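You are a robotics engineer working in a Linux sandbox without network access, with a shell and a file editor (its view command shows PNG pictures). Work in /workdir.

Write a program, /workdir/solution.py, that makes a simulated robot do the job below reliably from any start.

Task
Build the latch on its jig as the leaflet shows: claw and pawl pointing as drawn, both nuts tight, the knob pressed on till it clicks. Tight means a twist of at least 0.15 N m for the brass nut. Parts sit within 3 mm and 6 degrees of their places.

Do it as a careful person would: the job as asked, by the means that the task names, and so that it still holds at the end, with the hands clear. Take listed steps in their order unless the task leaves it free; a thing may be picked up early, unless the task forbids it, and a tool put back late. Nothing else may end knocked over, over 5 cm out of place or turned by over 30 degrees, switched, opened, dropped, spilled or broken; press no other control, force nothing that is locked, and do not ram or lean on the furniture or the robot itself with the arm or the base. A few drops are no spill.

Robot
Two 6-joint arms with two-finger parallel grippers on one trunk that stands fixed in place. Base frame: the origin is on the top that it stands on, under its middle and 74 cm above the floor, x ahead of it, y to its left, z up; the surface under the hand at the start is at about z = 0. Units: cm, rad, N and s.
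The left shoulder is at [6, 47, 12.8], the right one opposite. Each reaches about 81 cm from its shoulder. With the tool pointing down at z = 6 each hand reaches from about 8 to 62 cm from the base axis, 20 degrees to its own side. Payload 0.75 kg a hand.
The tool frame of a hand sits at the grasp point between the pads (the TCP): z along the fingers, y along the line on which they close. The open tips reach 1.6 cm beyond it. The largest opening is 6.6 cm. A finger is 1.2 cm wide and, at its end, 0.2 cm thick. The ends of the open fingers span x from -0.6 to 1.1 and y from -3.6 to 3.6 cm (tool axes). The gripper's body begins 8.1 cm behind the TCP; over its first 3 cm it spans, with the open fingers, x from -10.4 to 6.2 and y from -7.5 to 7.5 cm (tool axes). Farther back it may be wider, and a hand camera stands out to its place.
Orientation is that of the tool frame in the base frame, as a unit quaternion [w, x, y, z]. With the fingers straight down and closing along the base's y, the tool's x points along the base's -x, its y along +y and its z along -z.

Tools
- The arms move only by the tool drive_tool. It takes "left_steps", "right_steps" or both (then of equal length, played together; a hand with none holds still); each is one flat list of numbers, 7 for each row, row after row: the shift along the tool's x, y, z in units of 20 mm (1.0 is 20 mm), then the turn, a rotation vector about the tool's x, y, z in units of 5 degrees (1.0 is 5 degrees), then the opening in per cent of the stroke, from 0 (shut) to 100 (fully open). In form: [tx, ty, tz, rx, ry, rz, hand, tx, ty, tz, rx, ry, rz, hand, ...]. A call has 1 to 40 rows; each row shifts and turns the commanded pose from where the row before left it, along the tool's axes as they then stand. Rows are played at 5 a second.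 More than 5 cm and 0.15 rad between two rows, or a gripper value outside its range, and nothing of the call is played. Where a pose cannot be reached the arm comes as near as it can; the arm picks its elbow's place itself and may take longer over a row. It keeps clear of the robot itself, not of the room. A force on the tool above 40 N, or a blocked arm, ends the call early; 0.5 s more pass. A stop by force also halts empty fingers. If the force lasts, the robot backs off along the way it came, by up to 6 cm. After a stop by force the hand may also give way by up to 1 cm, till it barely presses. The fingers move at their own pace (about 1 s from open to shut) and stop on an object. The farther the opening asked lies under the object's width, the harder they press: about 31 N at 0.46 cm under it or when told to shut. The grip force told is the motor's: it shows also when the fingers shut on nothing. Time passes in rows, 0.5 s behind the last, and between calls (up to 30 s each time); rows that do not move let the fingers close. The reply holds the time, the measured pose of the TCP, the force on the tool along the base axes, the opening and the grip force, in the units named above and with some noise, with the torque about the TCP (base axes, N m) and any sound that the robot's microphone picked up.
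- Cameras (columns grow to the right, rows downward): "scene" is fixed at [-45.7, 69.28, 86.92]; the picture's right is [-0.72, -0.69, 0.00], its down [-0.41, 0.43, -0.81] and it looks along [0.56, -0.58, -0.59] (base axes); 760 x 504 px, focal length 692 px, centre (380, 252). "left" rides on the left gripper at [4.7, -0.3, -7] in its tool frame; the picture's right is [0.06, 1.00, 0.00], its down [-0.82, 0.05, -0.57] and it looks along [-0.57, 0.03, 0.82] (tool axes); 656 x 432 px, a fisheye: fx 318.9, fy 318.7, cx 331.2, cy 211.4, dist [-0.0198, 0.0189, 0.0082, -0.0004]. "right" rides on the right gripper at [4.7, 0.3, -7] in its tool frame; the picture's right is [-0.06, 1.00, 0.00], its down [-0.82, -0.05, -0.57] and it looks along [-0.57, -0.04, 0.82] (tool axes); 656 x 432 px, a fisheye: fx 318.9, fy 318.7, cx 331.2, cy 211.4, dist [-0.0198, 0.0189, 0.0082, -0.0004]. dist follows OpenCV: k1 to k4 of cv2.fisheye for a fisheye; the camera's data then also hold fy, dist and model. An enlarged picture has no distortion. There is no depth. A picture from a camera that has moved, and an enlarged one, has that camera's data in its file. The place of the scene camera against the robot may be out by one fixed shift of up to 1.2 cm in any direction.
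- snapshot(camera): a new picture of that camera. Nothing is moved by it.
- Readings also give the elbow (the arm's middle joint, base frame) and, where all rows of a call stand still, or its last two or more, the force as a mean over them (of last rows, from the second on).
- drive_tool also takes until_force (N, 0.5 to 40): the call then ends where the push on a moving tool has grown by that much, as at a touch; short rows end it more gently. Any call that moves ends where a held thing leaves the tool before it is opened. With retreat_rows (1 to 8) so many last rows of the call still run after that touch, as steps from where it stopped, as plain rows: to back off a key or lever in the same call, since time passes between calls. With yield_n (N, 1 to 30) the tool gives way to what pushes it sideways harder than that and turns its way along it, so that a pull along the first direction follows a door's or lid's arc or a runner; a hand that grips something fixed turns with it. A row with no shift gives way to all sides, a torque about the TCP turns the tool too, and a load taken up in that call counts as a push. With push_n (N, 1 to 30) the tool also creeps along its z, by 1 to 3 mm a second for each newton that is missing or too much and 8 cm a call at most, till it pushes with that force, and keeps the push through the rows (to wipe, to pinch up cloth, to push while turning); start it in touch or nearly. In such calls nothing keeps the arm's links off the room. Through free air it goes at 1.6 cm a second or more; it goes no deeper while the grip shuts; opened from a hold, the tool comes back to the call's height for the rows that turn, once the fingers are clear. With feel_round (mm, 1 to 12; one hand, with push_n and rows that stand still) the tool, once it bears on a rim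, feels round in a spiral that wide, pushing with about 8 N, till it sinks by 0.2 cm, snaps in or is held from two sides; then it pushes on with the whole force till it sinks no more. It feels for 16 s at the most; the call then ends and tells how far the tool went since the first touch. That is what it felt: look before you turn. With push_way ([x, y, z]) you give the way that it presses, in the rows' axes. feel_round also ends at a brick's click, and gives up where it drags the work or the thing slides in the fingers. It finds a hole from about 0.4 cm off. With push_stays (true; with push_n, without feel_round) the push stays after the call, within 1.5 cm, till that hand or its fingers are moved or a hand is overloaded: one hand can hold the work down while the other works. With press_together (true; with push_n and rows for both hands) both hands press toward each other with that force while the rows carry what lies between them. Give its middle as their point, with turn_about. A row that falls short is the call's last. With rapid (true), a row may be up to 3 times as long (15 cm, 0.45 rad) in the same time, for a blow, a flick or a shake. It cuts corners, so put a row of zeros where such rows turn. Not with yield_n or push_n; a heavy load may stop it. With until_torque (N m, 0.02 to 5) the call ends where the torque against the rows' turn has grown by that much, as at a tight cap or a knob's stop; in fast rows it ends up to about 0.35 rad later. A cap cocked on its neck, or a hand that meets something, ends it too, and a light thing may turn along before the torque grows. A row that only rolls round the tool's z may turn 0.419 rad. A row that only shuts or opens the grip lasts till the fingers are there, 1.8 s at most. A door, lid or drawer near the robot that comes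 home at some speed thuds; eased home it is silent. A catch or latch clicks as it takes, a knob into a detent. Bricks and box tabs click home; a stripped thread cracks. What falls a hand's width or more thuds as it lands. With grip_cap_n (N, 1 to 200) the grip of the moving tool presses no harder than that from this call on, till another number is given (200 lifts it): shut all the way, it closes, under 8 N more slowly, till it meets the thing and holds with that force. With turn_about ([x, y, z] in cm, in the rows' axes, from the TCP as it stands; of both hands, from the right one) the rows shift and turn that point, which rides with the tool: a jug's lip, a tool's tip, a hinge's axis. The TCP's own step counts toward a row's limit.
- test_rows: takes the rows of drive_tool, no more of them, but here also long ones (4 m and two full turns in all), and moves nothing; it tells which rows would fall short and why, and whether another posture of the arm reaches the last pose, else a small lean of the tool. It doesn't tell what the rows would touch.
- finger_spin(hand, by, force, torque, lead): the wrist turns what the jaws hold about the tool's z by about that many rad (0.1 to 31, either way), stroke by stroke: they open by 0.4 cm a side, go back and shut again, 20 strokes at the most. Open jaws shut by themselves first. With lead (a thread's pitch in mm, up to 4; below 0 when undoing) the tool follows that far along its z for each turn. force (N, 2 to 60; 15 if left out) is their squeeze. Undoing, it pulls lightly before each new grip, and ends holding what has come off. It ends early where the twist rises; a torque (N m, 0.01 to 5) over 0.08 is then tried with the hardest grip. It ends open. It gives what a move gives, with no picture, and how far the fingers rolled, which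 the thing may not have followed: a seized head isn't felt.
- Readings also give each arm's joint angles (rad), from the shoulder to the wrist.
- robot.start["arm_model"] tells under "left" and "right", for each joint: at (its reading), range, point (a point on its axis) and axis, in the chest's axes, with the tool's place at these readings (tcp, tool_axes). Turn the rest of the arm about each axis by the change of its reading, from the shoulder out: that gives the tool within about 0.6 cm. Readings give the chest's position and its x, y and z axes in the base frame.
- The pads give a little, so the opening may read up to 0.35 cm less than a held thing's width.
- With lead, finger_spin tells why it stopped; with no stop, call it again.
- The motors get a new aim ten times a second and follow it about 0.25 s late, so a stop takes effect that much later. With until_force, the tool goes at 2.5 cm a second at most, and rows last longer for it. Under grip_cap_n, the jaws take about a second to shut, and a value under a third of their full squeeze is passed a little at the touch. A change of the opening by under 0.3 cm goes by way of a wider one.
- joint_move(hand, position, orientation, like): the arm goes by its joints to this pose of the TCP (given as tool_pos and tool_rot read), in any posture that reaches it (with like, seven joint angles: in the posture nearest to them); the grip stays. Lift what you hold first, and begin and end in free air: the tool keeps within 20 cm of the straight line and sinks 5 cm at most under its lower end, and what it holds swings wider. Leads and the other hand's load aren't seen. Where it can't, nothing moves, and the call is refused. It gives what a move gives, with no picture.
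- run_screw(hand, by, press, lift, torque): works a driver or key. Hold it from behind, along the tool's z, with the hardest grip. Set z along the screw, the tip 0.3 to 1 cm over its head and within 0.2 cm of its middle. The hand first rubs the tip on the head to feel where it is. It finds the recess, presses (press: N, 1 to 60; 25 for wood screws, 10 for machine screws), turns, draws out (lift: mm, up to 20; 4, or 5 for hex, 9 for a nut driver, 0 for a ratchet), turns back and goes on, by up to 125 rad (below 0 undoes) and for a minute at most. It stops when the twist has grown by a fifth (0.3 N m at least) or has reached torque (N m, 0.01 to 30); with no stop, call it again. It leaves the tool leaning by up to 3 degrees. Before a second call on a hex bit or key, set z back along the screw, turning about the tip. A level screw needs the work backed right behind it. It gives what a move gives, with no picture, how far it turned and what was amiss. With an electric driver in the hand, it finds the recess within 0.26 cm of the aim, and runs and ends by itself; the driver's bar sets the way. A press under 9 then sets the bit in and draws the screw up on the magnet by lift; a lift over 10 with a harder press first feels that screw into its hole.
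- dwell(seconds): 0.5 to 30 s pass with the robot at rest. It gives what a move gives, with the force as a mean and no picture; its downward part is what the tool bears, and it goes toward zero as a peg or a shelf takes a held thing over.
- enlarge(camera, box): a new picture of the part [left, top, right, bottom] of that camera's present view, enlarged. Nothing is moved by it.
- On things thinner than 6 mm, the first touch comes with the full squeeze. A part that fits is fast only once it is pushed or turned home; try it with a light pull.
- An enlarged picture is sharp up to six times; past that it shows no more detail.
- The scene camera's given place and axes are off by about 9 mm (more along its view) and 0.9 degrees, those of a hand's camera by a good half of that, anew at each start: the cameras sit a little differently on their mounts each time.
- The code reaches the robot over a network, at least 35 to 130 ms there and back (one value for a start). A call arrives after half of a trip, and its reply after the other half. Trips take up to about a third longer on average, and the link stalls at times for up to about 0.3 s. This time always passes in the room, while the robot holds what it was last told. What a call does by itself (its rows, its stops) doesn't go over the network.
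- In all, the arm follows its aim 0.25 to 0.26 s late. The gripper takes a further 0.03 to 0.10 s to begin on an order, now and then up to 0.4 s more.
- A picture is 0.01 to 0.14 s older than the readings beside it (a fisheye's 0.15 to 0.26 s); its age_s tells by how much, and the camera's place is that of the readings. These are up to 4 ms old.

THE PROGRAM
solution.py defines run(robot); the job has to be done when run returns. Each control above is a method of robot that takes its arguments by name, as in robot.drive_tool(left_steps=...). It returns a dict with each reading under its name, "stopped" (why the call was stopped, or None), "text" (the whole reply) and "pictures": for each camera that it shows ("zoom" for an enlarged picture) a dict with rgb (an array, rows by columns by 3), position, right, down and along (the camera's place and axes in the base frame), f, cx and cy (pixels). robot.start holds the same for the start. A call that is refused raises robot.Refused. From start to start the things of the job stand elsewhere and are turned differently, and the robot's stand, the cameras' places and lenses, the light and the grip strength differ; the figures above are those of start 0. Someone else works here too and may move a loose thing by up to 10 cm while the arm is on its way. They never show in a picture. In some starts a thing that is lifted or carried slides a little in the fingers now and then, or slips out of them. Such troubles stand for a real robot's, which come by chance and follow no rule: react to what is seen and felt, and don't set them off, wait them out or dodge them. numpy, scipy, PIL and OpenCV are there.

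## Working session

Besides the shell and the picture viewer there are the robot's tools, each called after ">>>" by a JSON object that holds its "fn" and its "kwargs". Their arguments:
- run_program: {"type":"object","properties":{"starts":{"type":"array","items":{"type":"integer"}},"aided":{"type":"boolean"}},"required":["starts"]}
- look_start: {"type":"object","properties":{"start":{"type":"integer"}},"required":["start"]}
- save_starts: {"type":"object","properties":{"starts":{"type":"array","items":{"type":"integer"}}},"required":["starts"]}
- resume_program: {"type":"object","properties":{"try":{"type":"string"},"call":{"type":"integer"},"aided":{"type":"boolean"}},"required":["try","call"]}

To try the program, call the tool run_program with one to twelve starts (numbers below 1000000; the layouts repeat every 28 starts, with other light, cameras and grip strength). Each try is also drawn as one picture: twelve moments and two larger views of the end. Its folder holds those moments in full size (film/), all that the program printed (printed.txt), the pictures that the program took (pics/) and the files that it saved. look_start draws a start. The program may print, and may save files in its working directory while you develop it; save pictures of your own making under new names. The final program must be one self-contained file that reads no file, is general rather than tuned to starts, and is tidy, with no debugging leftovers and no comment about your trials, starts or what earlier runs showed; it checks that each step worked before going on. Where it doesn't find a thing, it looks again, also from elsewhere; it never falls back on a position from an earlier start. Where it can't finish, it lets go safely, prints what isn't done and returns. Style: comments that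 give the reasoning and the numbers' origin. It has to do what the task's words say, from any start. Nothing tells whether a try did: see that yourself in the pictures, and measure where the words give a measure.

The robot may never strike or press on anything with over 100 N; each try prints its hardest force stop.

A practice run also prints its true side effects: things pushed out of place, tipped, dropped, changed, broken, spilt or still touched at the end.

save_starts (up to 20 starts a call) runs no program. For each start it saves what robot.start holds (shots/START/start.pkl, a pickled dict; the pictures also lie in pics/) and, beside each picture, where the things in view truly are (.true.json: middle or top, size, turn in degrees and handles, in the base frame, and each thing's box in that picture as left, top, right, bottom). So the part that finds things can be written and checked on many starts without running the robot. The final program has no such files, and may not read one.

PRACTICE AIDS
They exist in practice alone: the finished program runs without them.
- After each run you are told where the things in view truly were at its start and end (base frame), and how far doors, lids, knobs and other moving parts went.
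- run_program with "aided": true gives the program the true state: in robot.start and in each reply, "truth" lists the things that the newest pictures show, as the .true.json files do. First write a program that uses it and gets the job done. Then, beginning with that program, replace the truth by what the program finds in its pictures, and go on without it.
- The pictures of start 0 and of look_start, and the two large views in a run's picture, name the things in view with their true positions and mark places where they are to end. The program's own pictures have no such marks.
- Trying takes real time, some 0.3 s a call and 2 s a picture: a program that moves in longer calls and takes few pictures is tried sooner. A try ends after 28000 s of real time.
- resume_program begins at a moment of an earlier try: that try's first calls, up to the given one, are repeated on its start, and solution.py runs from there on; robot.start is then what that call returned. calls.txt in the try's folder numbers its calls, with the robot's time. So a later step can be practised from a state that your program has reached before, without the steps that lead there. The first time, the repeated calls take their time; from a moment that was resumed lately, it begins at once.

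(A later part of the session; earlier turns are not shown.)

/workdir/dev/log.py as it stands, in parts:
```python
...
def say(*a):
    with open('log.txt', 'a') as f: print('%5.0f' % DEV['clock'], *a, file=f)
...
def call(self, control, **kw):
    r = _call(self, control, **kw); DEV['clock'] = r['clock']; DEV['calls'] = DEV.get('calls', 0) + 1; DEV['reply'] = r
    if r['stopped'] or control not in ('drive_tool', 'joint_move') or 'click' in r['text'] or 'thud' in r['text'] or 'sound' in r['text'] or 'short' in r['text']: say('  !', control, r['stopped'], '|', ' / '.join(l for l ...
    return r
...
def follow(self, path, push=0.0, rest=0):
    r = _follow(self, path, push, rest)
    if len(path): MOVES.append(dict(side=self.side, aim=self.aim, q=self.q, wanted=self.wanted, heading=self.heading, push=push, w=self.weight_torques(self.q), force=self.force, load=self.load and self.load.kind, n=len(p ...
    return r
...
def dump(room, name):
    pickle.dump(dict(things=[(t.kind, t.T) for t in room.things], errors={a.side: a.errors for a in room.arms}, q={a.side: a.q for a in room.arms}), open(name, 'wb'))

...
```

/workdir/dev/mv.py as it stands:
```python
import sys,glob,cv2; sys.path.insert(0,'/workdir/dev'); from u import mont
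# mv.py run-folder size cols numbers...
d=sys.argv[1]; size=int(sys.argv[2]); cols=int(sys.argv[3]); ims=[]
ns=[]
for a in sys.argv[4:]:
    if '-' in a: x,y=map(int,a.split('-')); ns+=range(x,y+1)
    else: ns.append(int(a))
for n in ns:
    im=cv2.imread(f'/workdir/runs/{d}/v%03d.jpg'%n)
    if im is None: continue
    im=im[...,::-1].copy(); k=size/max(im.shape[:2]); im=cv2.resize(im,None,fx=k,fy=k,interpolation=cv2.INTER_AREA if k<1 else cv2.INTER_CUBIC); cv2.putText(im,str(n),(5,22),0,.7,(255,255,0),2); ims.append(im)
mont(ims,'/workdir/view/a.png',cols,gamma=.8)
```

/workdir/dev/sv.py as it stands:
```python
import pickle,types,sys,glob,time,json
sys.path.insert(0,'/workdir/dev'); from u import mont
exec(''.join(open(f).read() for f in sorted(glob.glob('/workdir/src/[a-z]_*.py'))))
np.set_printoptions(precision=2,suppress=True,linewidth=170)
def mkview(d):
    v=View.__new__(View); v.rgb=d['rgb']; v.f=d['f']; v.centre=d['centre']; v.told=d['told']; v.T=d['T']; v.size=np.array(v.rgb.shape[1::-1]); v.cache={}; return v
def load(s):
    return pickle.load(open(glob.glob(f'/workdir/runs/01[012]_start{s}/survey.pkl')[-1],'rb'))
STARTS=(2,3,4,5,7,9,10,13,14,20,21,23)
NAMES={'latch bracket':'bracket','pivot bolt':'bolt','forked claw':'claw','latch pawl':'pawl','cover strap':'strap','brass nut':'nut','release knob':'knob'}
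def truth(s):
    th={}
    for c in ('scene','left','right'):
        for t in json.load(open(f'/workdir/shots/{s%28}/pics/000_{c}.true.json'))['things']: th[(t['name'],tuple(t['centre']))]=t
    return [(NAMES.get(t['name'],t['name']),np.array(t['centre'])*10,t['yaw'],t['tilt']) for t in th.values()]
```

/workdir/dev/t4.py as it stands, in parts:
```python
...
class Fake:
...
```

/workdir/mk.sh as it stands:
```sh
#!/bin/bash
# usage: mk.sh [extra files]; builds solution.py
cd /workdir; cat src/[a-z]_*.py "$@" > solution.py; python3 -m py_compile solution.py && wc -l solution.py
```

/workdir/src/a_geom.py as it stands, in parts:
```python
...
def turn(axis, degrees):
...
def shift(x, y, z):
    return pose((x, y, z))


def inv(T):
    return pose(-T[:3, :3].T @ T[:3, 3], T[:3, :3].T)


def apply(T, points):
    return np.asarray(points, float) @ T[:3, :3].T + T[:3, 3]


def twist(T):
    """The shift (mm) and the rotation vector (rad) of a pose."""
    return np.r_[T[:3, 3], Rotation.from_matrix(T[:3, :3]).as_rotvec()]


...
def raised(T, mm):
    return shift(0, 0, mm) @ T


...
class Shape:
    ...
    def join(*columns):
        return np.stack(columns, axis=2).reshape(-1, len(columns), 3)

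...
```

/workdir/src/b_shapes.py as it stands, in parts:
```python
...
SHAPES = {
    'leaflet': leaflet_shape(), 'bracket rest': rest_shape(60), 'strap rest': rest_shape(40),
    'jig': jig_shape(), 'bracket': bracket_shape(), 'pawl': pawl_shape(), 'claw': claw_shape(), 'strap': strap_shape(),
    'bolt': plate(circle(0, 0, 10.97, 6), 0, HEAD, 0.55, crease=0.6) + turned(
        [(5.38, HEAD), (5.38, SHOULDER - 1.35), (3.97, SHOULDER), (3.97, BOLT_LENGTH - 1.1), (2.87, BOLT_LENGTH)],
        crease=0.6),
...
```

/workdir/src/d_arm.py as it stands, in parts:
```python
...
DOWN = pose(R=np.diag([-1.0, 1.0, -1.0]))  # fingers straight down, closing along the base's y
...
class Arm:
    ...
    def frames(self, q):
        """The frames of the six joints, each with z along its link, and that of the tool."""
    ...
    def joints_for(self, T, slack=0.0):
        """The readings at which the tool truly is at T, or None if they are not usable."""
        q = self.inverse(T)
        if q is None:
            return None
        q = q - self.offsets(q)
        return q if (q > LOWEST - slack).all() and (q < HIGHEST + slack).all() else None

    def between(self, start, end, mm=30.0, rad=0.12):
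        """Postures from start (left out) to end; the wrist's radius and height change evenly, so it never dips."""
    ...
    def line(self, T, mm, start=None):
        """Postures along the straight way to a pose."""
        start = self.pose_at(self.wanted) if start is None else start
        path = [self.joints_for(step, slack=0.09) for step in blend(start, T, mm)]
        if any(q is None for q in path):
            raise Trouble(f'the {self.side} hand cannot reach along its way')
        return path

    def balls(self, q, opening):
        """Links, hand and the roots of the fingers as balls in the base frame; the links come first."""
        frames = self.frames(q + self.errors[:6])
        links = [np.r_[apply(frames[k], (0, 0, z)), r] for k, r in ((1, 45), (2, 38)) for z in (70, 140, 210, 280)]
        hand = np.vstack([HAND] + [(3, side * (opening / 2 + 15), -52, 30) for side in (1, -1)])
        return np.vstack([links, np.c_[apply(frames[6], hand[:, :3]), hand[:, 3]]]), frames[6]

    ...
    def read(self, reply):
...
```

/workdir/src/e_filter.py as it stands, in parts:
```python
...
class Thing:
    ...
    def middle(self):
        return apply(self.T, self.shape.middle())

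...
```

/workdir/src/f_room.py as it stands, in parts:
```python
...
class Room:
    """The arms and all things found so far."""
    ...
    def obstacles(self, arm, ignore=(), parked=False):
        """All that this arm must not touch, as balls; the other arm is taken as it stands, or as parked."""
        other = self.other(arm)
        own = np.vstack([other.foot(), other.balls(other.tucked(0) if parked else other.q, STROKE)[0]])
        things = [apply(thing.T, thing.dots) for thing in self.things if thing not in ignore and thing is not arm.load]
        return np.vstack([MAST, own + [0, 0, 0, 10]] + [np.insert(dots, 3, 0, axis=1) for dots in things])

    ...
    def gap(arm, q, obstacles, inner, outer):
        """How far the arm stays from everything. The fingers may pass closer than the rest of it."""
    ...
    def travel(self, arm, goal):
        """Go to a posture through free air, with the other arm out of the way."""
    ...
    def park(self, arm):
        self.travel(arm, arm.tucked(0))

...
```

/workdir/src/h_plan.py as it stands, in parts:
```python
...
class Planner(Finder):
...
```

```bash
cd /workdir; cat > dev/an7.py <<'E'
import pickle,numpy as np,sys
np.set_printoptions(precision=1,suppress=True,linewidth=200,formatter={'float':lambda x:'%5.1f'%x})
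M=pickle.load(open(sys.argv[1]+'/moves.pkl','rb'))
last={}
for m in M:
    l=last.get(m['side']); last[m['side']]=m
    if l is None or not float(sys.argv[2])<m['clock']<float(sys.argv[3]): continue
    print('%3.0f'%m['clock'],'n%2d'%m['n'],'q-aim',(m['q']-m['aim'])*1e3,'head',m['heading'],'q-want',(m['q']-m['wanted'])*1e3,'dq',np.clip((m['q']-l['q'])*1e3,-99,99))
print(m['w'])
E
python3 dev/an7.py runs/013_start6 170 290; python3 - <<'E'
exec(open('/workdir/dev/sv.py').read())
for s in (0,6,8,11,12,15,17,26):
    d=pickle.load(open(f'/workdir/runs/012_start{s}/room.pkl','rb')); tr=truth(s); out=[]
    for k,T in d['things']:
        c=[t for t in tr if t[0]==k]
        if not c: continue
        m=apply(T,SHAPES[k].middle()); e=min(c,key=lambda t:np.linalg.norm(t[1]-m)); out.append('%s %.0f'%(k,np.linalg.norm(e[1]-m)))
    print(s,', '.join(out))
E
```

```text
173 n 6 q-aim [  0.1   6.0   3.3  -3.8   1.3  -1.5] head [ -1.0   1.0   1.0   0.3  -1.0   1.0] q-want [ -3.8  -1.3   3.0   1.1  -1.0   3.8] dq [  0.4  37.1  28.5   0.8 -55.7  35.9]
175 n 4 q-aim [ -2.1   3.3   3.1  -2.3   0.7   0.2] head [ -1.0   1.0   1.0   1.0  -1.0   1.0] q-want [ -3.8  -3.2   1.0   4.0  -1.1   3.3] dq [ -0.4  26.5  21.3   4.3 -50.1  -0.4]
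177 n 4 q-aim [ -3.9   2.5   0.2  -0.6  -0.4  -3.0] head [ -1.0   1.0   1.0   1.0  -1.0   1.0] q-want [ -3.3  -2.1  -2.5   3.3  -1.4  -1.9] dq [  0.5   1.2  -3.5  -0.7  -0.4  -5.2]
179 n 4 q-aim [ -3.2   3.8   5.2  -0.2  -4.2  -0.8] head [ -1.0   1.0   1.0   1.0  -1.0   1.0] q-want [ -0.6   0.5   4.0   1.7  -4.4   1.4] dq [  2.6   2.6   6.5  -1.7  -3.0   3.3]
181 n 4 q-aim [ -1.3   6.4  -0.9  -0.4   1.0  -1.1] head [ -1.0   1.0   1.0   1.0  -1.0   1.0] q-want [  1.7   2.8  -4.5   0.5   3.5   0.2] dq [  2.3   2.3  -8.5  -1.2   7.9  -1.2]
182 n 4 q-aim [ -0.7   8.1  -9.4  -2.0   7.9  -0.6] head [ -1.0   1.0   1.0   1.0  -1.0   1.0] q-want [  1.2   2.8 -10.4  -1.4   8.3   0.6] dq [ -0.5  -0.0  -5.9  -1.9   4.8   0.3]
184 n 4 q-aim [ -0.5   6.9  -3.2   0.2   2.7  -4.2] head [ -1.0   1.0   1.0   1.0  -1.0   1.0] q-want [  0.7  -0.1   2.1   1.6  -1.9  -3.3] dq [ -0.5  -2.9  12.4   3.1 -10.2  -3.9]
190 n 8 q-aim [ -1.7  27.4  23.7  -2.1 -11.7   3.5] head [ -0.4  -1.0  -1.0   1.0   1.0  -0.6] q-want [  1.2  -4.1  19.0  -0.6 -10.3  -0.3] dq [  1.4 -62.5 -41.8  -1.9  99.0   0.6]
195 n17 q-aim [  1.3   9.7  -3.3   1.2   4.0   2.7] head [  1.0   1.0   1.0   0.8  -1.0   0.9] q-want [  7.2   7.7  -9.4   2.3   5.5   3.5] dq [ 99.0 -99.0  99.0   2.6 -87.3  99.0]
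198 n 5 q-aim [  3.9   6.1   2.4  -4.8  -4.3   1.0] head [ -0.6   1.0   1.0   1.0  -1.0   1.0] q-want [  2.6   1.0   0.1  -3.9  -4.9   0.8] dq [ -6.8  34.4  31.4  -2.6 -60.7   3.9]
200 n 1 q-aim [  0.1  31.8  -0.5   1.0  -3.5   3.3] head [  0.5  -1.0   1.0  -1.0  -1.0   1.0] q-want [  0.3   4.2  -2.9  -1.8  -1.2   2.6] dq [ -0.8  -0.0   0.8  -2.0  -0.1  18.5]
202 n 4 q-aim [  1.2   6.4   0.2  -0.8   3.7   3.4] head [  0.5   1.0   1.0  -1.0  -1.0   1.0] q-want [  1.2  -1.8  -0.5  -2.4   6.7   1.0] dq [  0.9  -6.0   2.5  -0.6   8.0  -1.6]
204 n 4 q-aim [  1.3   6.3  -0.9  -1.0  -1.3   2.8] head [  0.5   1.0   1.0  -1.0  -1.0   1.0] q-want [  0.6  -0.8  -1.3  -1.2  -2.3  -0.2] dq [ -0.6   1.0  -0.8   1.2  -9.0  -1.2]
206 n 4 q-aim [ -0.6   5.7   3.9  -1.0  -6.2  -1.3] head [  0.5   1.0   1.0  -1.0  -1.0   1.0] q-want [ -1.7  -1.0   4.3  -0.5  -5.8  -4.2] dq [ -2.2  -0.2   5.5   0.7  -3.5  -4.0]
207 n 4 q-aim [ -1.1   2.8   6.2  -2.6  -4.6   1.5] head [  0.5   1.0   1.0  -1.0  -1.0   1.0] q-want [ -1.2  -3.2   4.0  -1.8  -0.7   1.2] dq [  0.5  -2.3  -0.3  -1.3   5.1   5.4]
209 n 4 q-aim [ -2.5   5.2   1.9  -2.4  -5.2   0.9] head [  0.5   1.0   1.0  -1.0  -1.0   1.0] q-want [ -1.8   1.1  -2.7  -0.5  -0.9  -0.1] dq [ -0.7   4.3  -6.7   1.4  -0.2  -1.3]
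211 n 3 q-aim [ -0.0   1.6   5.0  -3.1  -6.5   3.7] head [  0.5   1.0   1.0  -1.0  -1.0   0.9] q-want [  0.6  -2.5   0.4  -1.2  -2.3   2.6] dq [  2.4   5.6  11.3  -0.7 -18.9   2.7]
212 n 3 q-aim [ -0.6  -2.6   6.6  -1.8  -6.6   2.5] head [  0.5   1.0   1.0  -1.0  -1.0   0.9] q-want [  0.0  -6.7   2.0   0.2  -2.3   1.3] dq [ -0.6   5.4   9.5   1.4 -17.5  -1.3]
217 n 6 q-aim [  0.3  27.9  19.0  -3.1  -7.7   3.0] head [  0.7  -1.0  -1.0  -1.0   1.0   1.0] q-want [  1.3   2.0   4.4  -1.3   2.6   2.0] dq [  1.5 -46.2 -47.5  -2.0  99.0   2.7]
221 n11 q-aim [  2.6  -0.7  10.6  -6.9  -0.4   1.8] head [ -1.0   1.0   1.0   1.0  -1.0  -1.0] q-want [ -0.9  -9.9   6.0   4.6   3.9  -5.1] dq [-99.0  99.0 -99.0  99.0  99.0  99.0]
228 n 6 q-aim [ -0.9  -1.0  13.9 -10.0  -5.7   3.6] head [  1.0   1.0   1.0   1.0  -1.0  -1.0] q-want [  1.4  -6.4   6.9  -0.3  -2.9  -1.3] dq [ 18.9  40.5  15.6  13.1 -52.3 -10.3]
231 n 5 q-aim [ -3.2   1.7  11.8 -11.4  -6.6   0.3] head [  1.0   1.0   1.0   1.0  -1.0  -1.0] q-want [ -1.7   0.2   0.7  -1.6  -2.0  -3.8] dq [ 14.4  29.9  10.0   5.7 -41.4  -8.3]
233 n 5 q-aim [ -2.1   2.8  17.7  -5.3 -10.6  -2.6] head [  1.0   1.0   1.0   1.0  -1.0  -1.0] q-want [  0.4   1.2   6.1   5.6  -4.8  -4.4] dq [  2.2   1.0   5.4   7.1  -2.8  -0.6]
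235 n 5 q-aim [ -2.6   8.0   9.5  -8.7  -4.8   0.2] head [  1.0   1.0   1.0   1.0  -1.0  -1.0] q-want [ -0.3   5.7  -5.8  -1.2   3.8   1.0] dq [ -0.8   4.5 -11.9  -6.7   8.7   5.4]
237 n 5 q-aim [ -4.5   9.6   1.0  -6.1  -1.5   0.2] head [  1.0   1.0   1.0   1.0  -1.0  -1.0] q-want [ -2.1   3.9 -10.7   2.1   4.9   0.4] dq [ -1.8  -1.8  -5.0   3.3   1.1  -0.6]
239 n 5 q-aim [ -2.5   2.0  17.5  -9.6 -11.4  -0.7] head [  1.0   1.0   1.0   1.0  -1.0  -1.0] q-want [  1.1  -6.1  12.2  -2.7  -8.0  -0.7] dq [  3.2 -10.0  22.9  -4.8 -12.9  -1.0]
241 n 5 q-aim [ -3.5   2.5  18.3  -7.5  -7.1  -6.5] head [  1.0   1.0   1.0   1.0  -1.0  -1.0] q-want [ -0.5  -2.0   5.7   1.0   1.1  -6.1] dq [ -1.6   4.2  -6.5   3.7   9.1  -5.4]
246 n 8 q-aim [  0.6  30.6  37.7  -2.6 -16.0  -6.8] head [  0.3  -1.0  -1.0  -1.0   1.0   1.0] q-want [  1.7  -1.6  15.0   0.0  -1.8  -0.4] dq [  1.2 -46.5 -48.8  -8.8  94.9  56.9]
251 n12 q-aim [  0.7   5.7   4.0  -1.5   0.4  -0.3] head [ -1.0   1.0   1.0  -1.0  -1.0  -1.0] q-want [ -2.7   4.6 -17.7  -0.4  10.2   0.3] dq [-99.0 -99.0  99.0 -99.0  99.0 -99.0]
254 n 2 q-aim [  0.8   1.9  10.3  -6.2  -5.5   2.3] head [ -1.0   1.0   1.0  -0.3  -1.0  -1.0] q-want [ -1.5  -1.1  -4.2  -2.7   0.2   2.8] dq [  0.7   9.8  14.2  -1.2 -15.1  -5.2]
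256 n 5 q-aim [ -1.0   4.4   7.8  -5.6  -6.4   3.5] head [ -1.0   1.0   1.0  -0.3  -1.0  -1.0] q-want [ -2.4   2.1  -4.3  -0.5  -0.8   2.3] dq [ -1.0   3.2  -0.0   2.3  -1.0  -0.5]
258 n 5 q-aim [ -1.7   8.2  12.3  -6.7  -3.6   1.8] head [ -1.0   1.0   1.0  -0.3  -1.0  -1.0] q-want [ -1.7   4.6   2.8  -1.3   2.5  -0.7] dq [  0.8   2.5   7.1  -0.8   3.3  -3.0]
260 n 5 q-aim [ -3.5   8.8   5.7  -5.5  -3.5  -2.6] head [ -1.0   1.0   1.0  -0.3  -1.0  -1.0] q-want [ -2.5   2.5  -5.5   0.7   1.1  -4.7] dq [ -0.8  -2.1  -8.3   2.0  -1.4  -4.0]
262 n 5 q-aim [ -2.8   6.1   4.8  -5.9  -0.5   1.9] head [ -1.0   1.0   1.0  -0.3  -1.0  -1.0] q-want [ -0.3  -1.7  -3.1  -0.1   3.4   2.6] dq [  2.2  -4.2   2.4  -0.9   2.3   7.3]
264 n 5 q-aim [ -2.3   2.2  13.9  -5.8  -6.3   1.6] head [ -1.0   1.0   1.0  -0.3  -1.0  -1.0] q-want [  0.3  -4.6   7.8   0.0  -4.4   0.7] dq [  0.6  -2.9  10.9   0.2  -7.8  -1.9]
267 n 1 q-aim [ -1.6   1.2  20.7  -9.8 -13.2  -1.4] head [ -1.0   1.0   0.3   0.7   0.6  -0.4] q-want [  1.1  -5.6  11.0  -1.2  -6.6  -0.4] dq [  0.1   0.4   1.3   0.2   0.2  -0.2]
269 n 5 q-aim [ -0.5  10.5   7.6  -7.8  -1.2   1.1] head [ -1.0   1.0   1.0   0.7  -1.0  -1.0] q-want [  1.5   7.1  -5.0   1.5   4.6   0.5] dq [  0.5  12.6 -16.0   2.7  11.2   0.9]
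271 n 5 q-aim [ -0.1  10.2  11.5  -5.3  -4.2  -2.1] head [ -1.0   1.0   1.0   0.7  -1.0  -1.0] q-want [  1.0   2.5   1.9   3.1  -1.2  -3.0] dq [ -0.5  -4.5   6.9   1.5  -5.8  -3.5]
273 n 5 q-aim [  0.0   7.7  12.7  -5.8  -9.4   0.2] head [ -1.0   1.0   1.0   0.7  -1.0  -1.0] q-want [  0.5  -1.5   1.9   0.7  -5.6   1.1] dq [ -0.6  -4.1   0.0  -2.4  -4.4   4.1]
275 n 5 q-aim [  0.8   4.0  14.6  -5.9  -8.2  -3.3] head [ -1.0   1.0   1.0   0.7  -1.0  -1.0] q-want [  1.0  -4.3   2.7   0.2  -1.0  -3.1] dq [  0.5  -2.8   0.7  -0.5   4.6  -4.2]
277 n 5 q-aim [  1.3   4.6   8.5  -6.3  -1.7   5.2] head [ -1.0   1.0   1.0   0.7  -1.0  -1.0] q-want [  0.9  -1.1  -5.0  -0.3   6.0   7.3] dq [ -0.1   3.2  -7.6  -0.5   7.1  10.4]
279 n 4 q-aim [  1.5   7.5   2.0  -6.9   2.2   3.7] head [ -1.0   1.0   1.0   0.7  -1.0  -1.0] q-want [  1.1   1.7 -11.5  -0.7   9.9   5.8] dq [  0.2  11.1   6.8  -0.3 -16.6  -8.0]
281 n 4 q-aim [  0.8   7.2   1.2  -7.2   2.9   6.2] head [ -1.0   1.0   1.0   0.9  -1.0  -1.0] q-want [  0.5   1.5 -12.3  -0.6  10.7   8.3] dq [ -0.6   8.5  11.6   0.3 -19.4  -3.9]
283 n 4 q-aim [  1.5   8.3   0.4  -7.4   2.4   6.7] head [ -1.0   1.0   1.0   1.0  -1.0  -1.0] q-want [  1.1   2.6 -13.1  -0.5  10.2   8.8] dq [  0.6  10.4  10.8   0.4 -20.4  -5.9]
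284 n 4 q-aim [  0.8  -0.3  -0.8  -5.8   7.0  12.3] head [ -1.0   1.0   1.0   1.0  -1.0  -1.0] q-want [  0.4  -6.0 -14.3   1.1  14.8  14.4] dq [ -0.7   1.3   9.5   2.1 -14.9  -0.7]
[  0.0   2.7   4.3   0.2  -0.1   0.0]
0 leaflet 18, claw 7, bolt 5, nut 7, bracket 4, bracket rest 5, knob 5, strap 10, strap rest 8, pawl 11, bolt 6, nut 5
6 leaflet 20, bracket 3, bracket rest 3, pawl 3, bolt 2, bolt 3, knob 3, strap 3, strap rest 4, claw 3, nut 2, nut 3
8 leaflet 96, strap 5, strap rest 4, claw 4, bolt 3, knob 2, bracket 3, bracket rest 2, bolt 3, pawl 4, nut 3, nut 5
11 leaflet 29, bolt 5, nut 6, nut 5, bracket 8, bracket rest 6, bolt 5, strap 3, strap rest 1, knob 3, pawl 5, claw 5
12 leaflet 16, bracket 4, strap 11, strap rest 6, bolt 4, bolt 2, nut 0, nut 3, pawl 7, claw 3, knob 2
15 leaflet 28, strap 10, strap rest 8, pawl 2, claw 2, bolt 2, knob 2, bracket 3, nut 3, bolt 3, nut 2
17 leaflet 25, strap 7, strap rest 6, claw 3, nut 3, nut 5, knob 2, bracket 2, bracket rest 2, pawl 5, bolt 4, bolt 4
26 leaflet 25, bracket 2, bracket rest 2, pawl 4, claw 3, bolt 3, nut 2, knob 4, strap 3, strap rest 0, nut 2, bolt 3
```

```bash
cd /workdir; cat > dev/exp7.py <<'E'
def run(robot):
    room = Room(robot); L, a = room.arms
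    room.park(a); room.park(L)
    T = shift(300, -120, 110) @ turn('z', 20) @ DOWN
    room.travel(a, a.joints_for(T))
    a.follow(a.line(raised(T, -30), 5), rest=2); T = raised(T, -30)
    def rows(steps):
        # steps in base frame mm
        R = a.frames(a.aim)[6][:3, :3]
        out = []
        for s in steps: out += [*(R.T @ np.array(s, float)) / 20, 0, 0, 0, a.grip]
        a.call('drive_tool', right_steps=[float(x) for x in out])
    q0 = a.q; T0 = a.told
    def show(tag, d=(0, 0, 0)): say(tag, a.told[:3, 3] - T0[:3, 3] - d, (a.q - q0) * 1000, a.force)
    Z = (0, 0, 0)
    for i in range(3): rows([Z] * 3); show('rest')
    for i in range(6): rows([(0, 0, 20), (0, 0, -16), (0, 0, -4), Z, Z]); show('fast')
    for i in range(6): rows([(0, 0, 12)] * 2 + [Z] + [(0, 0, -8)] * 2 + [(0, 0, -2)] * 4 + [Z, Z]); show('medium')
    for i in range(6): rows([(0, 0, 12)] * 2 + [Z] + [(0, 0, -8)] * 2 + [(0, 0, -.8)] * 10 + [Z, Z]); show('slow')
    for i in range(12): rows([(0, 0, -1), Z]); show('step', (0, 0, -i - 1))
    for i in range(8): rows([(0, 0, -1)] * 3 + [Z]); show('step3', (0, 0, -15 - 3 * i))
E
./mk.sh dev/log.py dev/exp7.py
```

```text
1721 solution.py
```

>>> {"fn": "run_program", "kwargs": {"starts": [6], "aided": true}}

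```text
start 6: the program ran to its end; ended at 92 s after 47 calls; force stops 0; side effects: none; picture: runs/014_start6/film.png
truly, at the start (base frame, cm): latch bracket middle [19.9, 9.2, 1.8], turned -116.0 degrees; pivot bolt middle [10.2, -4.2, 1.8], turned -18.0 degrees; pivot bolt middle [32.2, -6.9, 1.8], turned -62.0 degrees; forked claw middle [20.0, -49.7, 0.4], turned -22.0 degrees; latch pawl middle [24.2, -21.1, 1.0], turned -175.0 degrees; cover strap middle [22.9, -37.7, 1.4], turned -92.0 degrees; brass nut middle [5.3, -17.5, 0.8], turned 114.0 degrees; brass nut middle [30.9, -0.4, 0.8], turned 172.0 degrees; release knob middle [8.4, -13.2, 1.3], turned 112.0 degrees; strap rest middle [22.9, -37.7, 0.6], turned -92.0 degrees; leaflet middle [47.4, -7.0, 13.3], turned -90.0 degrees; bracket rest middle [16.5, 15.2, 0.6], turned -60.0 degrees
truly, at the end (base frame, cm): latch bracket middle [19.9, 9.2, 1.8], turned -116.0 degrees; pivot bolt middle [10.2, -4.2, 1.8], turned -18.0 degrees; pivot bolt middle [32.2, -6.9, 1.8], turned -62.0 degrees; forked claw middle [20.0, -49.7, 0.4], turned -22.0 degrees; latch pawl middle [24.2, -21.1, 1.0], turned -175.0 degrees; cover strap middle [22.9, -37.7, 1.4], turned -92.0 degrees; brass nut middle [5.3, -17.5, 0.8], turned 114.0 degrees; brass nut middle [30.9, -0.4, 0.8], turned 172.0 degrees; release knob middle [8.4, -13.2, 1.3], turned 112.0 degrees; leaflet middle [47.4, -7.0, 13.3], turned -90.0 degrees; strap rest middle [22.9, -37.7, 0.6], turned -92.0 degrees; bracket rest middle [16.5, 15.2, 0.6], turned -60.0 degrees
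```

```bash
cd /workdir; cat runs/014_start6/log.txt; tail -3 runs/014_start6/calls.txt | cut -c1-400
```

```text
   15 rest [-0.1 -0.1 -0.3] [ 0.06 -0.04  1.15 -0.   -1.11  0.06] [-0.3 -0.1  2.4]
   16 rest [ 0.1 -0.3 -1. ] [-0.61  2.39 -0.07  0.04  0.5  -0.63] [0.9 0.3 2.7]
   17 rest [ 0.  -0.4 -1.3] [-0.55  2.35  1.08  0.04 -0.61 -0.56] [-1.  -0.4  2. ]
   19 fast [ 0.5  0.8 -0.4] [ 0.09  3.37 -3.72 -0.    0.35  0.09] [0.6 0.3 2.3]
   21 fast [ 1.   1.9 -1.2] [ 0.57  8.   -7.95 -0.   -0.04  0.57] [0.3 0.3 2.5]
   22 fast [ 1.1  2.  -1.5] [ 0.51  8.8  -8.1  -0.   -0.69  0.51] [0.5 1.1 2.7]
   24 fast [ 0.7  1.  -2.5] [-0.72  9.43 -5.47  1.59  0.26 -1.34] [1.1 2.2 1.9]
   26 fast [ 1.2  1.8 -2.2] [ 0.05  9.35 -6.43  0.   -2.92 -1.92] [0.3 1.4 3.3]
   27 fast [ 1.   1.6 -1.7] [ 0.16  9.59 -8.61  0.04  1.84 -1.83] [1.1 1.5 2.2]
   30 medium [ 1.4  2.3 -0.7] [  0.32   9.06 -11.39   0.     2.33  -1.65] [0.4 0.8 2.9]
   33 medium [ 0.5  1.2 -0.5] [ 1.27  5.37 -6.44 -1.51  2.5  -0.12] [0.1 0.3 2.6]
   36 medium [ 0.3  0.7 -1.2] [ 1.    4.65 -2.81 -1.51 -0.41 -0.39] [0.8 0.8 3.3]
   39 medium [ 0.6  1.2 -1.6] [ 0.4   7.77 -6.17  0.04  1.22 -1.58] [-0.6 -0.2  1.1]
   41 medium [ 0.4  0.8 -1.7] [ 0.92  7.42 -5.27 -1.47  2.1  -0.49] [1.7 1.7 2.4]
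   44 medium [ 1.3  2.2 -1.4] [ 1.71  9.54 -9.61 -3.07  0.11  0.91] [-0.1  1.   3.4]
   48 slow [ 0.5  0.8 -1.8] [ 0.07  6.85 -4.03  0.04  0.   -1.91] [ 0.4 -0.2  2.5]
   52 slow [ 0.5  0.8 -1.5] [ 0.72  7.34 -5.86 -1.47  2.78 -0.68] [0.4 0.6 1.2]
   56 slow [ 0.5  0.9 -2.3] [ 0.86  8.61 -4.92 -1.47  0.58 -0.55] [1.2 1.3 2.4]
   60 slow [ 0.4  0.7 -1.4] [ 0.79  6.79 -5.38 -1.47  2.85 -0.62] [1.5 1.3 2.1]
   64 slow [ 0.8  1.4 -0.9] [ 0.95  6.89 -7.33 -1.51  1.88 -0.44] [0.8 2.3 3. ]
   68 slow [ 0.6  0.8 -1.5] [ 0.55  5.8  -3.49 -1.51 -0.88 -0.84] [0.4 0.3 3. ]
   70 step [ 0.6  0.8 -1.6] [ 0.53  8.91 -4.3  -1.47 -0.34 -0.87] [-0.3  0.   2.2]
   70 step [ 0.8  1.  -1.6] [ 0.42  9.32 -1.31 -1.51 -6.57 -0.95] [-0.1 -0.3  2.2]
   72 step [ 0.7  0.9 -0.8] [ 1.14 10.02 -1.67 -3.03 -5.48  0.35] [0.1 0.1 0.9]
   73 step [ 0.9  1.4 -0.4] [ 0.76 11.52 -1.81 -1.52 -8.27 -0.62] [0.5 1.8 1.8]
   74 step [ 1.   1.7 -1.2] [  1.63  13.93   0.99  -3.09 -14.87   0.89] [0.8 0.3 2.2]
   75 step [ 1.   1.8 -0.8] [  1.76  14.96   1.56  -3.09 -16.48   1.02] [1.2 0.6 3.3]
   76 step [ 0.5  1.2 -1.4] [  1.94  14.73   7.75  -3.1  -22.43   1.23] [ 0.2 -0.5  2.2]
   77 step [ 0.3  0.8 -1.5] [  1.11  17.39   7.62  -1.48 -20.74  -0.26] [ 0.  -1.5  1. ]
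   78 step [ 0.6  1.3 -0.9] [  1.21  17.97   8.16  -1.53 -24.7   -0.14] [-0.6 -0.3  2. ]
   79 step [ 0.6  1.4 -1.2] [  1.99  20.82   8.47  -3.06 -26.43   1.28] [-0.8 -0.2  1.6]
   80 step [ 0.9  1.8 -0.4] [  1.95  20.9    9.09  -3.11 -29.95   1.27] [ 0.2 -0.4  2.8]
   81 step [ 0.9  1.9 -0.2] [  1.42  23.06   8.64  -1.53 -30.26   0.08] [ 0.  -0.1  1.6]
   82 step3 [ 0.5  1.3 -1.2] [  2.07  25.57  19.39  -3.13 -44.92   1.44] [0.4 1.7 1.7]
   84 step3 [ 0.8  1.4 -0.7] [  0.95  30.64  20.63  -1.55 -49.84  -0.35] [0.1 0.8 1.8]
   85 step3 [ 1.1  2.1 -1.1] [  1.29  37.68  22.08  -1.55 -58.33   0.  ] [-0.2 -0.1  2.6]
   87 step3 [ 1.3  2.  -1.3] [  0.77  42.4   26.48  -1.56 -67.45  -0.5 ] [0.5 0.2 2. ]
   88 step3 [ 1.5  2.2 -0.9] [  1.32  46.23  30.08  -3.18 -76.27   0.79] [0.8 1.2 1.6]
   90 step3 [ 1.2  2.1 -0.4] [  1.77  49.23  34.64  -3.19 -83.83   1.27] [0.8 1.4 2.7]
   91 step3 [ 1.1  1.4 -1. ] [  1.02  54.49  39.73  -3.16 -91.35   0.53] [-1.2 -1.   1.2]
   92 step3 [ 1.1  1.9 -0.2] [   1.05   56.62   44.61   -1.63 -102.62   -0.14] [1.2 0.7 2.8]
45 89.5 s drive_tool
46 90.9 s drive_tool
47 92.3 s drive_tool
```

```bash
cd /workdir; cat > dev/exp8.py <<'E'
def run(robot):
    room = Room(robot); L, R = room.arms
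    room.park(R); room.park(L)
    rng = np.random.default_rng(int(robot.start['left_tool_pos'][0] * 100)); out = []
    while len(out) < 330:
        a = room.arms[len(out) % 2]; s = 1 if a is L else -1
        mode = rng.random()
        if mode < .6:
            r, az = rng.uniform(110, 270), np.radians(rng.uniform(-110, 45)) * s
            p = a.shoulder[:2] + r * np.array([np.cos(az), np.sin(az)])
        elif mode < .85:
            r, az = rng.uniform(70, 200), np.radians(rng.uniform(-60, 110)) * s
            p = r * np.array([np.cos(az), np.sin(az)])
        else: p = rng.uniform((100, -300), (450, 300))
        T = shift(*p, rng.uniform(16, 120) if mode < .85 else rng.uniform(16, 300)) @ turn('z', rng.uniform(0, 360)) @ turn('y', rng.uniform(-30, 40)) @ DOWN
        q = a.joints_for(T)
        if q is None: continue
        g = room.gap(a, q, room.obstacles(a), 0, 66)
        if g < -12: continue
        path = [a.aim] + a.between(a.aim, q, 100, .5); rows = []
        for u, v in itertools.pairwise(path):
            st = twist(inv(a.frames(u)[6]) @ a.frames(v)[6]); rows += [*st[:3] / 20, *np.degrees(st[3:]) / 5, 100]
        try: r = robot.test_rows(**{a.side + '_steps': [float(x) for x in rows]})
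        except robot.Refused as e: r = dict(text='REFUSED ' + str(e))
        out.append((a.side, q, T, g, len(path) - 1, r['text']))
    pickle.dump(out, open('tests.pkl', 'wb'))
E
./mk.sh dev/log.py dev/exp8.py
```

```text
1726 solution.py
```

>>> {"fn": "run_program", "kwargs": {"starts": [6,7,9], "aided": true}}

```text
start 6: the program ran to its end; ended at 53 s after 334 calls; force stops 0; side effects: none; picture: runs/015_start6/film.png
truly, at the start (base frame, cm): latch bracket middle [19.9, 9.2, 1.8], turned -116.0 degrees; pivot bolt middle [10.2, -4.2, 1.8], turned -18.0 degrees; pivot bolt middle [32.2, -6.9, 1.8], turned -62.0 degrees; forked claw middle [20.0, -49.7, 0.4], turned -22.0 degrees; latch pawl middle [24.2, -21.1, 1.0], turned -175.0 degrees; cover strap middle [22.9, -37.7, 1.4], turned -92.0 degrees; brass nut middle [5.3, -17.5, 0.8], turned 114.0 degrees; brass nut middle [30.9, -0.4, 0.8], turned 172.0 degrees; release knob middle [8.4, -13.2, 1.3], turned 112.0 degrees; strap rest middle [22.9, -37.7, 0.6], turned -92.0 degrees; leaflet middle [47.4, -7.0, 13.3], turned -90.0 degrees; bracket rest middle [16.5, 15.2, 0.6], turned -60.0 degrees
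truly, at the end (base frame, cm): latch bracket middle [19.9, 9.2, 1.8], turned -116.0 degrees; pivot bolt middle [10.2, -4.2, 1.8], turned -18.0 degrees; pivot bolt middle [32.2, -6.9, 1.8], turned -62.0 degrees; forked claw middle [20.0, -49.7, 0.4], turned -22.0 degrees; latch pawl middle [24.2, -21.1, 1.0], turned -175.0 degrees; cover strap middle [22.9, -37.7, 1.4], turned -92.0 degrees; brass nut middle [5.3, -17.5, 0.8], turned 114.0 degrees; brass nut middle [30.9, -0.4, 0.8], turned 172.0 degrees; release knob middle [8.4, -13.2, 1.3], turned 112.0 degrees; strap rest middle [22.9, -37.7, 0.6], turned -92.0 degrees; bracket rest middle [16.5, 15.2, 0.6], turned -60.0 degrees; leaflet middle [47.4, -7.0, 13.3], turned -90.0 degrees

start 7: the program ran to its end; ended at 31 s after 334 calls; force stops 0; side effects: none; picture: runs/015_start7/film.png
truly, at the start (base frame, cm): latch bracket middle [21.3, 10.9, 1.1], turned -50.0 degrees; pivot bolt middle [34.8, 3.8, 1.8], turned 23.0 degrees; pivot bolt middle [46.3, -10.6, 1.8], turned -155.0 degrees; forked claw middle [28.8, -29.4, 0.4], turned -172.0 degrees; latch pawl middle [44.5, -44.4, 1.0], turned -70.0 degrees; cover strap middle [40.3, -22.4, 1.4], turned -99.0 degrees; brass nut middle [42.1, 4.8, 0.8], turned -164.0 degrees; brass nut middle [19.3, -16.5, 0.8], turned 171.0 degrees; release knob middle [45.9, -22.3, 1.3], turned -175.0 degrees; bracket rest middle [30.9, 17.7, 0.6], turned -91.0 degrees; strap rest middle [40.3, -22.4, 0.6], turned -99.0 degrees; leaflet middle [61.1, -7.4, 13.3], turned -86.0 degrees
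truly, at the end (base frame, cm): latch bracket middle [21.3, 10.9, 1.1], turned -50.0 degrees; pivot bolt middle [34.8, 3.8, 1.8], turned 23.0 degrees; pivot bolt middle [46.3, -10.6, 1.8], turned -155.0 degrees; forked claw middle [28.8, -29.4, 0.4], turned -172.0 degrees; latch pawl middle [44.5, -44.4, 1.0], turned -70.0 degrees; cover strap middle [40.3, -22.4, 1.4], turned -99.0 degrees; brass nut middle [42.1, 4.8, 0.8], turned -164.0 degrees; brass nut middle [19.3, -16.5, 0.8], turned 171.0 degrees; release knob middle [45.9, -22.3, 1.3], turned -175.0 degrees; strap rest middle [40.3, -22.4, 0.6], turned -99.0 degrees; bracket rest middle [30.9, 17.7, 0.6], turned -91.0 degrees

start 9: the program ran to its end; ended at 36 s after 334 calls; force stops 0; side effects: none; picture: runs/015_start9/film.png
truly, at the start (base frame, cm): latch bracket middle [18.9, 23.2, 2.3], turned -91.0 degrees; pivot bolt middle [29.7, 20.2, 1.8], turned -67.0 degrees; pivot bolt middle [9.8, 4.8, 1.8], turned -102.0 degrees; forked claw middle [37.3, 11.2, 0.4], turned 45.0 degrees; latch pawl middle [15.5, -11.5, 1.0], turned 173.0 degrees; cover strap middle [29.7, -15.4, 1.4], turned -99.0 degrees; brass nut middle [17.6, 7.2, 0.8], turned -131.0 degrees; brass nut middle [15.8, -27.1, 0.8], turned -159.0 degrees; release knob middle [13.7, -1.3, 1.3], turned 115.0 degrees; leaflet middle [52.5, 4.7, 13.3], turned -90.0 degrees; strap rest middle [29.7, -15.4, 0.6], turned -99.0 degrees; bracket rest middle [14.8, 24.2, 0.6], turned -65.0 degrees
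truly, at the end (base frame, cm): latch bracket middle [18.9, 23.2, 2.3], turned -91.0 degrees; pivot bolt middle [29.7, 20.2, 1.8], turned -67.0 degrees; pivot bolt middle [9.8, 4.8, 1.8], turned -102.0 degrees; forked claw middle [37.3, 11.2, 0.4], turned 45.0 degrees; latch pawl middle [15.5, -11.5, 1.0], turned 173.0 degrees; cover strap middle [29.7, -15.4, 1.4], turned -99.0 degrees; brass nut middle [17.6, 7.2, 0.8], turned -131.0 degrees; brass nut middle [15.8, -27.1, 0.8], turned -159.0 degrees; release knob middle [13.7, -1.3, 1.3], turned 115.0 degrees; bracket rest middle [14.8, 24.2, 0.6], turned -65.0 degrees; strap rest middle [29.7, -15.4, 0.6], turned -99.0 degrees
```

```bash
cd /workdir; python3 - <<'E'
import pickle,glob,re,collections
O=sum([pickle.load(open(f,'rb')) for f in glob.glob('runs/015_*/tests.pkl')],[])
c=collections.Counter(re.sub(r'-?[\d.]+','N',o[5])[:330] for o in O)
for k,v in c.most_common(8): print(v,k)
E
grep -n "pawl" runs/013_start12/log.txt | head -5
```

```text
875 every row is in reach
32 right hand would fall short: row N (row N: the arm would meet the robot's body; short by N cm and N rad; no clear posture reaches the last pose from here; it does with the tool turned by [N, N, N] rad about the base axes)
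25 left hand would fall short: row N (row N: the arm would meet the robot's body; short by N cm and N rad; no clear posture reaches the last pose from here; it does with the tool turned by [N, N, N] rad about the base axes)
21 left hand would fall short: row N (row N: the arm would meet the robot's body; short by N cm and N rad; no clear posture reaches the last pose from here)
11 right hand would fall short: row N, N (row N: the arm would meet the robot's body; short by N cm and N rad; no clear posture reaches the last pose from here)
11 right hand would fall short: row N (row N: the arm would meet the robot's body; short by N cm and N rad; no clear posture reaches the last pose from here)
8 left hand would fall short: row N, N (row N: the arm would meet the robot's body; short by N cm and N rad; no clear posture reaches the last pose from here)
2 left hand would fall short: row N, N, N (row N: the arm would meet the robot's body; short by N cm and N rad; no clear posture reaches the last pose from here)
13:   54   v10 r pawl ok sup 0.64 shown 0.43 sur 0 [ 0.19  0.62 -0.51] [-0.   0.  -0.7] post 0.60
133:  281 RELAY pawl left 3.89 0.44 [164.02 -52.97   0.  ]
134:  303   v35 l pawl NO sup 0.23 shown 0.70 sur 7 [ 1.68 -5.23  1.5 ] [-0.2  -0.02  4.96] 
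135:  303   v35 l pawl NO sup 0.22 shown 0.71 sur 17 [22.58  2.22  0.38] [  0.01  -0.07 -16.82] 
150:<run_path>.Missing: the pawl is not where it was
```

```bash
cd /workdir; python3 dev/mv.py 013_start12 600 2 10 35; cat > dev/t7.py <<'E'
exec(open('/workdir/dev/t4.py').read().split("if __name__")[0])
O=sum([pickle.load(open(f,'rb')) for f in glob.glob('runs/015_*/tests.pkl')],[])
r=Planner(Fake(6)); A={a.side:a for a in r.arms}
rows=[]
for side,q,T,g,n,text in O:
    a=A[side]; B,_=a.balls(q,66); hand=B[8:]
    d=np.hypot(*(T[:2,3]-a.shoulder[:2])); 
    rows.append((('fall' in text), g, d, np.hypot(*T[:2,3]), q, T[2,3], (np.hypot(*(hand[:,:2]-a.shoulder[:2]).T)-hand[:,3]).min(), (np.hypot(*hand[:,:2].T)-hand[:,3]).min()))
bad=[x for x in rows if x[0] and x[1]>0]
print(len(bad), sum(x[1]>0 for x in rows))
for x in sorted(bad,key=lambda x:-x[1])[:60]: print('g%.0f d%.0f m%.0f z%.0f foot%.0f mast%.0f'%(x[1],x[2],x[3],x[5],x[6],x[7]), x[4])
E
python3 dev/t7.py
```

```text
84 905
g49 d150 m584 z61 foot112 mast508 [-0.26 -0.15  2.46 -0.26  1.34 -0.36]
g44 d142 m359 z65 foot106 mast276 [ 0.84 -0.18  2.48  0.23  1.36  0.34]
g42 d147 m327 z58 foot105 mast226 [ 2.09 -0.2   2.5  -0.25  1.29 -0.4 ]
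g41 d124 m416 z66 foot100 mast326 [ 0.66 -0.27  2.52  0.04  1.35  0.07]
g40 d166 m569 z43 foot105 mast476 [-0.49 -0.35  2.61  0.14  1.   -2.39]
g36 d110 m365 z78 foot91 mast207 [ 1.65 -0.31  2.52 -0.03  1.44 -0.06]
g35 d201 m354 z27 foot97 mast252 [ 1.51 -0.27  2.75 -0.84  0.8  -1.02]
g35 d163 m311 z48 foot97 mast227 [ 1.68 -0.47  2.66  0.01  0.94 -0.82]
g33 d184 m612 z17 foot86 mast512 [-0.46 -0.45  2.82 -0.26  0.53  0.69]
g32 d237 m359 z42 foot93 mast274 [ 1.05 -0.4   2.73 -0.52  0.45 -2.21]
g31 d132 m419 z95 foot93 mast298 [ 0.92 -0.43  2.5  -0.15  1.41 -0.39]
g30 d136 m509 z84 foot75 mast417 [ 0.24 -0.45  2.54 -0.17  1.32  2.65]
g30 d150 m342 z67 foot88 mast269 [ 1.43 -0.48  2.6  -0.12  1.13  2.4 ]
g28 d150 m395 z52 foot91 mast335 [ 0.55 -0.35  2.6   0.23  1.13  0.64]
g26 d167 m563 z33 foot98 mast462 [ 0.14 -0.2   2.59 -0.41  1.06 -0.68]
g26 d217 m564 z18 foot88 mast445 [ 0.02 -0.31  2.71 -0.26  0.51 -2.44]
g26 d132 m556 z67 foot89 mast511 [-0.59 -0.48  2.61  0.1   1.2   0.43]
g26 d179 m583 z34 foot89 mast513 [-0.68 -0.39  2.69  0.34  0.83  1.46]
g25 d128 m347 z44 foot94 mast241 [ 1.16 -0.08  2.52  0.26  1.32  0.28]
g25 d227 m577 z31 foot89 mast445 [ 0.06 -0.38  2.76 -0.54  0.45 -2.13]
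g25 d152 m407 z67 foot83 mast308 [ 0.69 -0.59  2.66  0.04  1.04 -0.87]
g25 d131 m424 z100 foot85 mast305 [ 0.87 -0.52  2.52 -0.14  1.38 -0.48]
g24 d161 m593 z43 foot86 mast507 [-0.73 -0.54  2.73  0.15  0.86 -0.97]
g23 d142 m467 z64 foot85 mast443 [-0.1  -0.3   2.56  0.31  1.27  0.54]
g23 d159 m341 z47 foot88 mast276 [ 0.88 -0.35  2.62  0.3   1.06  0.83]
g23 d149 m585 z94 foot85 mast546 [-1.01 -0.43  2.52  0.29  1.34  0.71]
g22 d164 m312 z33 foot88 mast227 [ 1.73 -0.36  2.66 -0.17  0.91  2.1 ]
g22 d176 m326 z19 foot83 mast291 [ 0.87 -0.34  2.75  0.48  0.75  1.33]
g21 d110 m562 z22 foot92 mast508 [-0.56 -0.12  2.61 -0.11  1.17 -0.13]
g20 d176 m385 z38 foot83 mast285 [ 1.2  -0.42  2.71 -0.44  0.86 -1.39]
g20 d174 m318 z22 foot88 mast224 [ 1.76 -0.26  2.68 -0.48  0.89 -0.95]
g19 d167 m335 z26 foot87 mast254 [ 1.22 -0.37  2.69 -0.    0.83  1.2 ]
g19 d137 m409 z58 foot69 mast330 [ 0.91 -0.46  2.63 -0.12  1.13  2.6 ]
g18 d218 m264 z24 foot83 mast218 [ 1.68 -0.37  2.77 -0.5   0.45 -2.16]
g18 d169 m307 z33 foot58 mast239 [ 1.67 -0.66  2.87  0.21  0.61 -0.5 ]
g17 d144 m468 z20 foot80 mast387 [ 0.48 -0.33  2.7  -0.14  0.91  2.52]
g17 d113 m362 z31 foot86 mast218 [ 1.64 -0.26  2.64  0.12  1.15  0.21]
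g17 d164 m445 z42 foot79 mast388 [ 0.37 -0.44  2.67  0.11  0.92  1.42]
g17 d151 m462 z51 foot79 mast312 [ 0.84 -0.33  2.63 -0.39  1.14 -0.74]
g16 d172 m609 z19 foot88 mast548 [-1.2  -0.18  2.68  0.58  0.94 -2.38]
g16 d133 m386 z58 foot77 mast320 [ 0.69 -0.46  2.64  0.2   1.16 -2.48]
g16 d149 m592 z26 foot88 mast540 [-0.81 -0.38  2.7   0.1   0.91  0.71]
g16 d148 m327 z34 foot86 mast237 [ 1.31 -0.31  2.64  0.25  1.04  0.65]
g16 d122 m413 z75 foot73 mast328 [ 0.7  -0.58  2.63  0.04  1.24  0.22]
g16 d126 m565 z57 foot69 mast481 [-0.33 -0.46  2.65 -0.18  1.18  2.58]
g15 d184 m413 z48 foot79 mast387 [ 0.   -0.4   2.77  0.76  0.95  1.04]
g15 d159 m324 z51 foot73 mast264 [ 1.4  -0.51  2.67  0.02  0.96  2.42]
g15 d161 m604 z59 foot77 mast539 [-1.3  -0.37  2.65  0.51  1.14  0.87]
g14 d144 m334 z89 foot72 mast257 [ 1.8  -0.6   2.59  0.1   1.21 -2.13]
g14 d196 m302 z22 foot78 mast236 [ 1.59 -0.42  2.81 -0.54  0.55 -1.9 ]
g14 d116 m391 z60 foot57 mast281 [ 1.28 -0.44  2.63 -0.16  1.25  2.73]
g13 d148 m337 z71 foot69 mast273 [ 1.36 -0.59  2.65  0.01  1.09  1.94]
g12 d330 m170 z91 foot306 mast71 [ 1.98  0.29  1.72 -0.09  1.57 -0.19]
g12 d161 m433 z30 foot85 mast417 [-0.03 -0.19  2.66  0.53  1.06  0.66]
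g12 d149 m392 z20 foot85 mast303 [ 1.08 -0.31  2.69 -0.22  0.91  2.38]
g11 d133 m548 z83 foot74 mast512 [-0.68 -0.48  2.57  0.23  1.3   0.65]
g11 d124 m397 z89 foot74 mast251 [ 1.22 -0.49  2.56 -0.2   1.37 -0.53]
g11 d121 m421 z36 foot66 mast310 [ 1.   -0.3   2.65 -0.2   1.14  2.76]
g11 d140 m364 z61 foot72 mast301 [ 0.82 -0.49  2.65  0.24  1.14 -2.28]
g11 d168 m570 z29 foot73 mast424 [ 0.1  -0.42  2.77 -0.52  0.82 -1.3 ]
```

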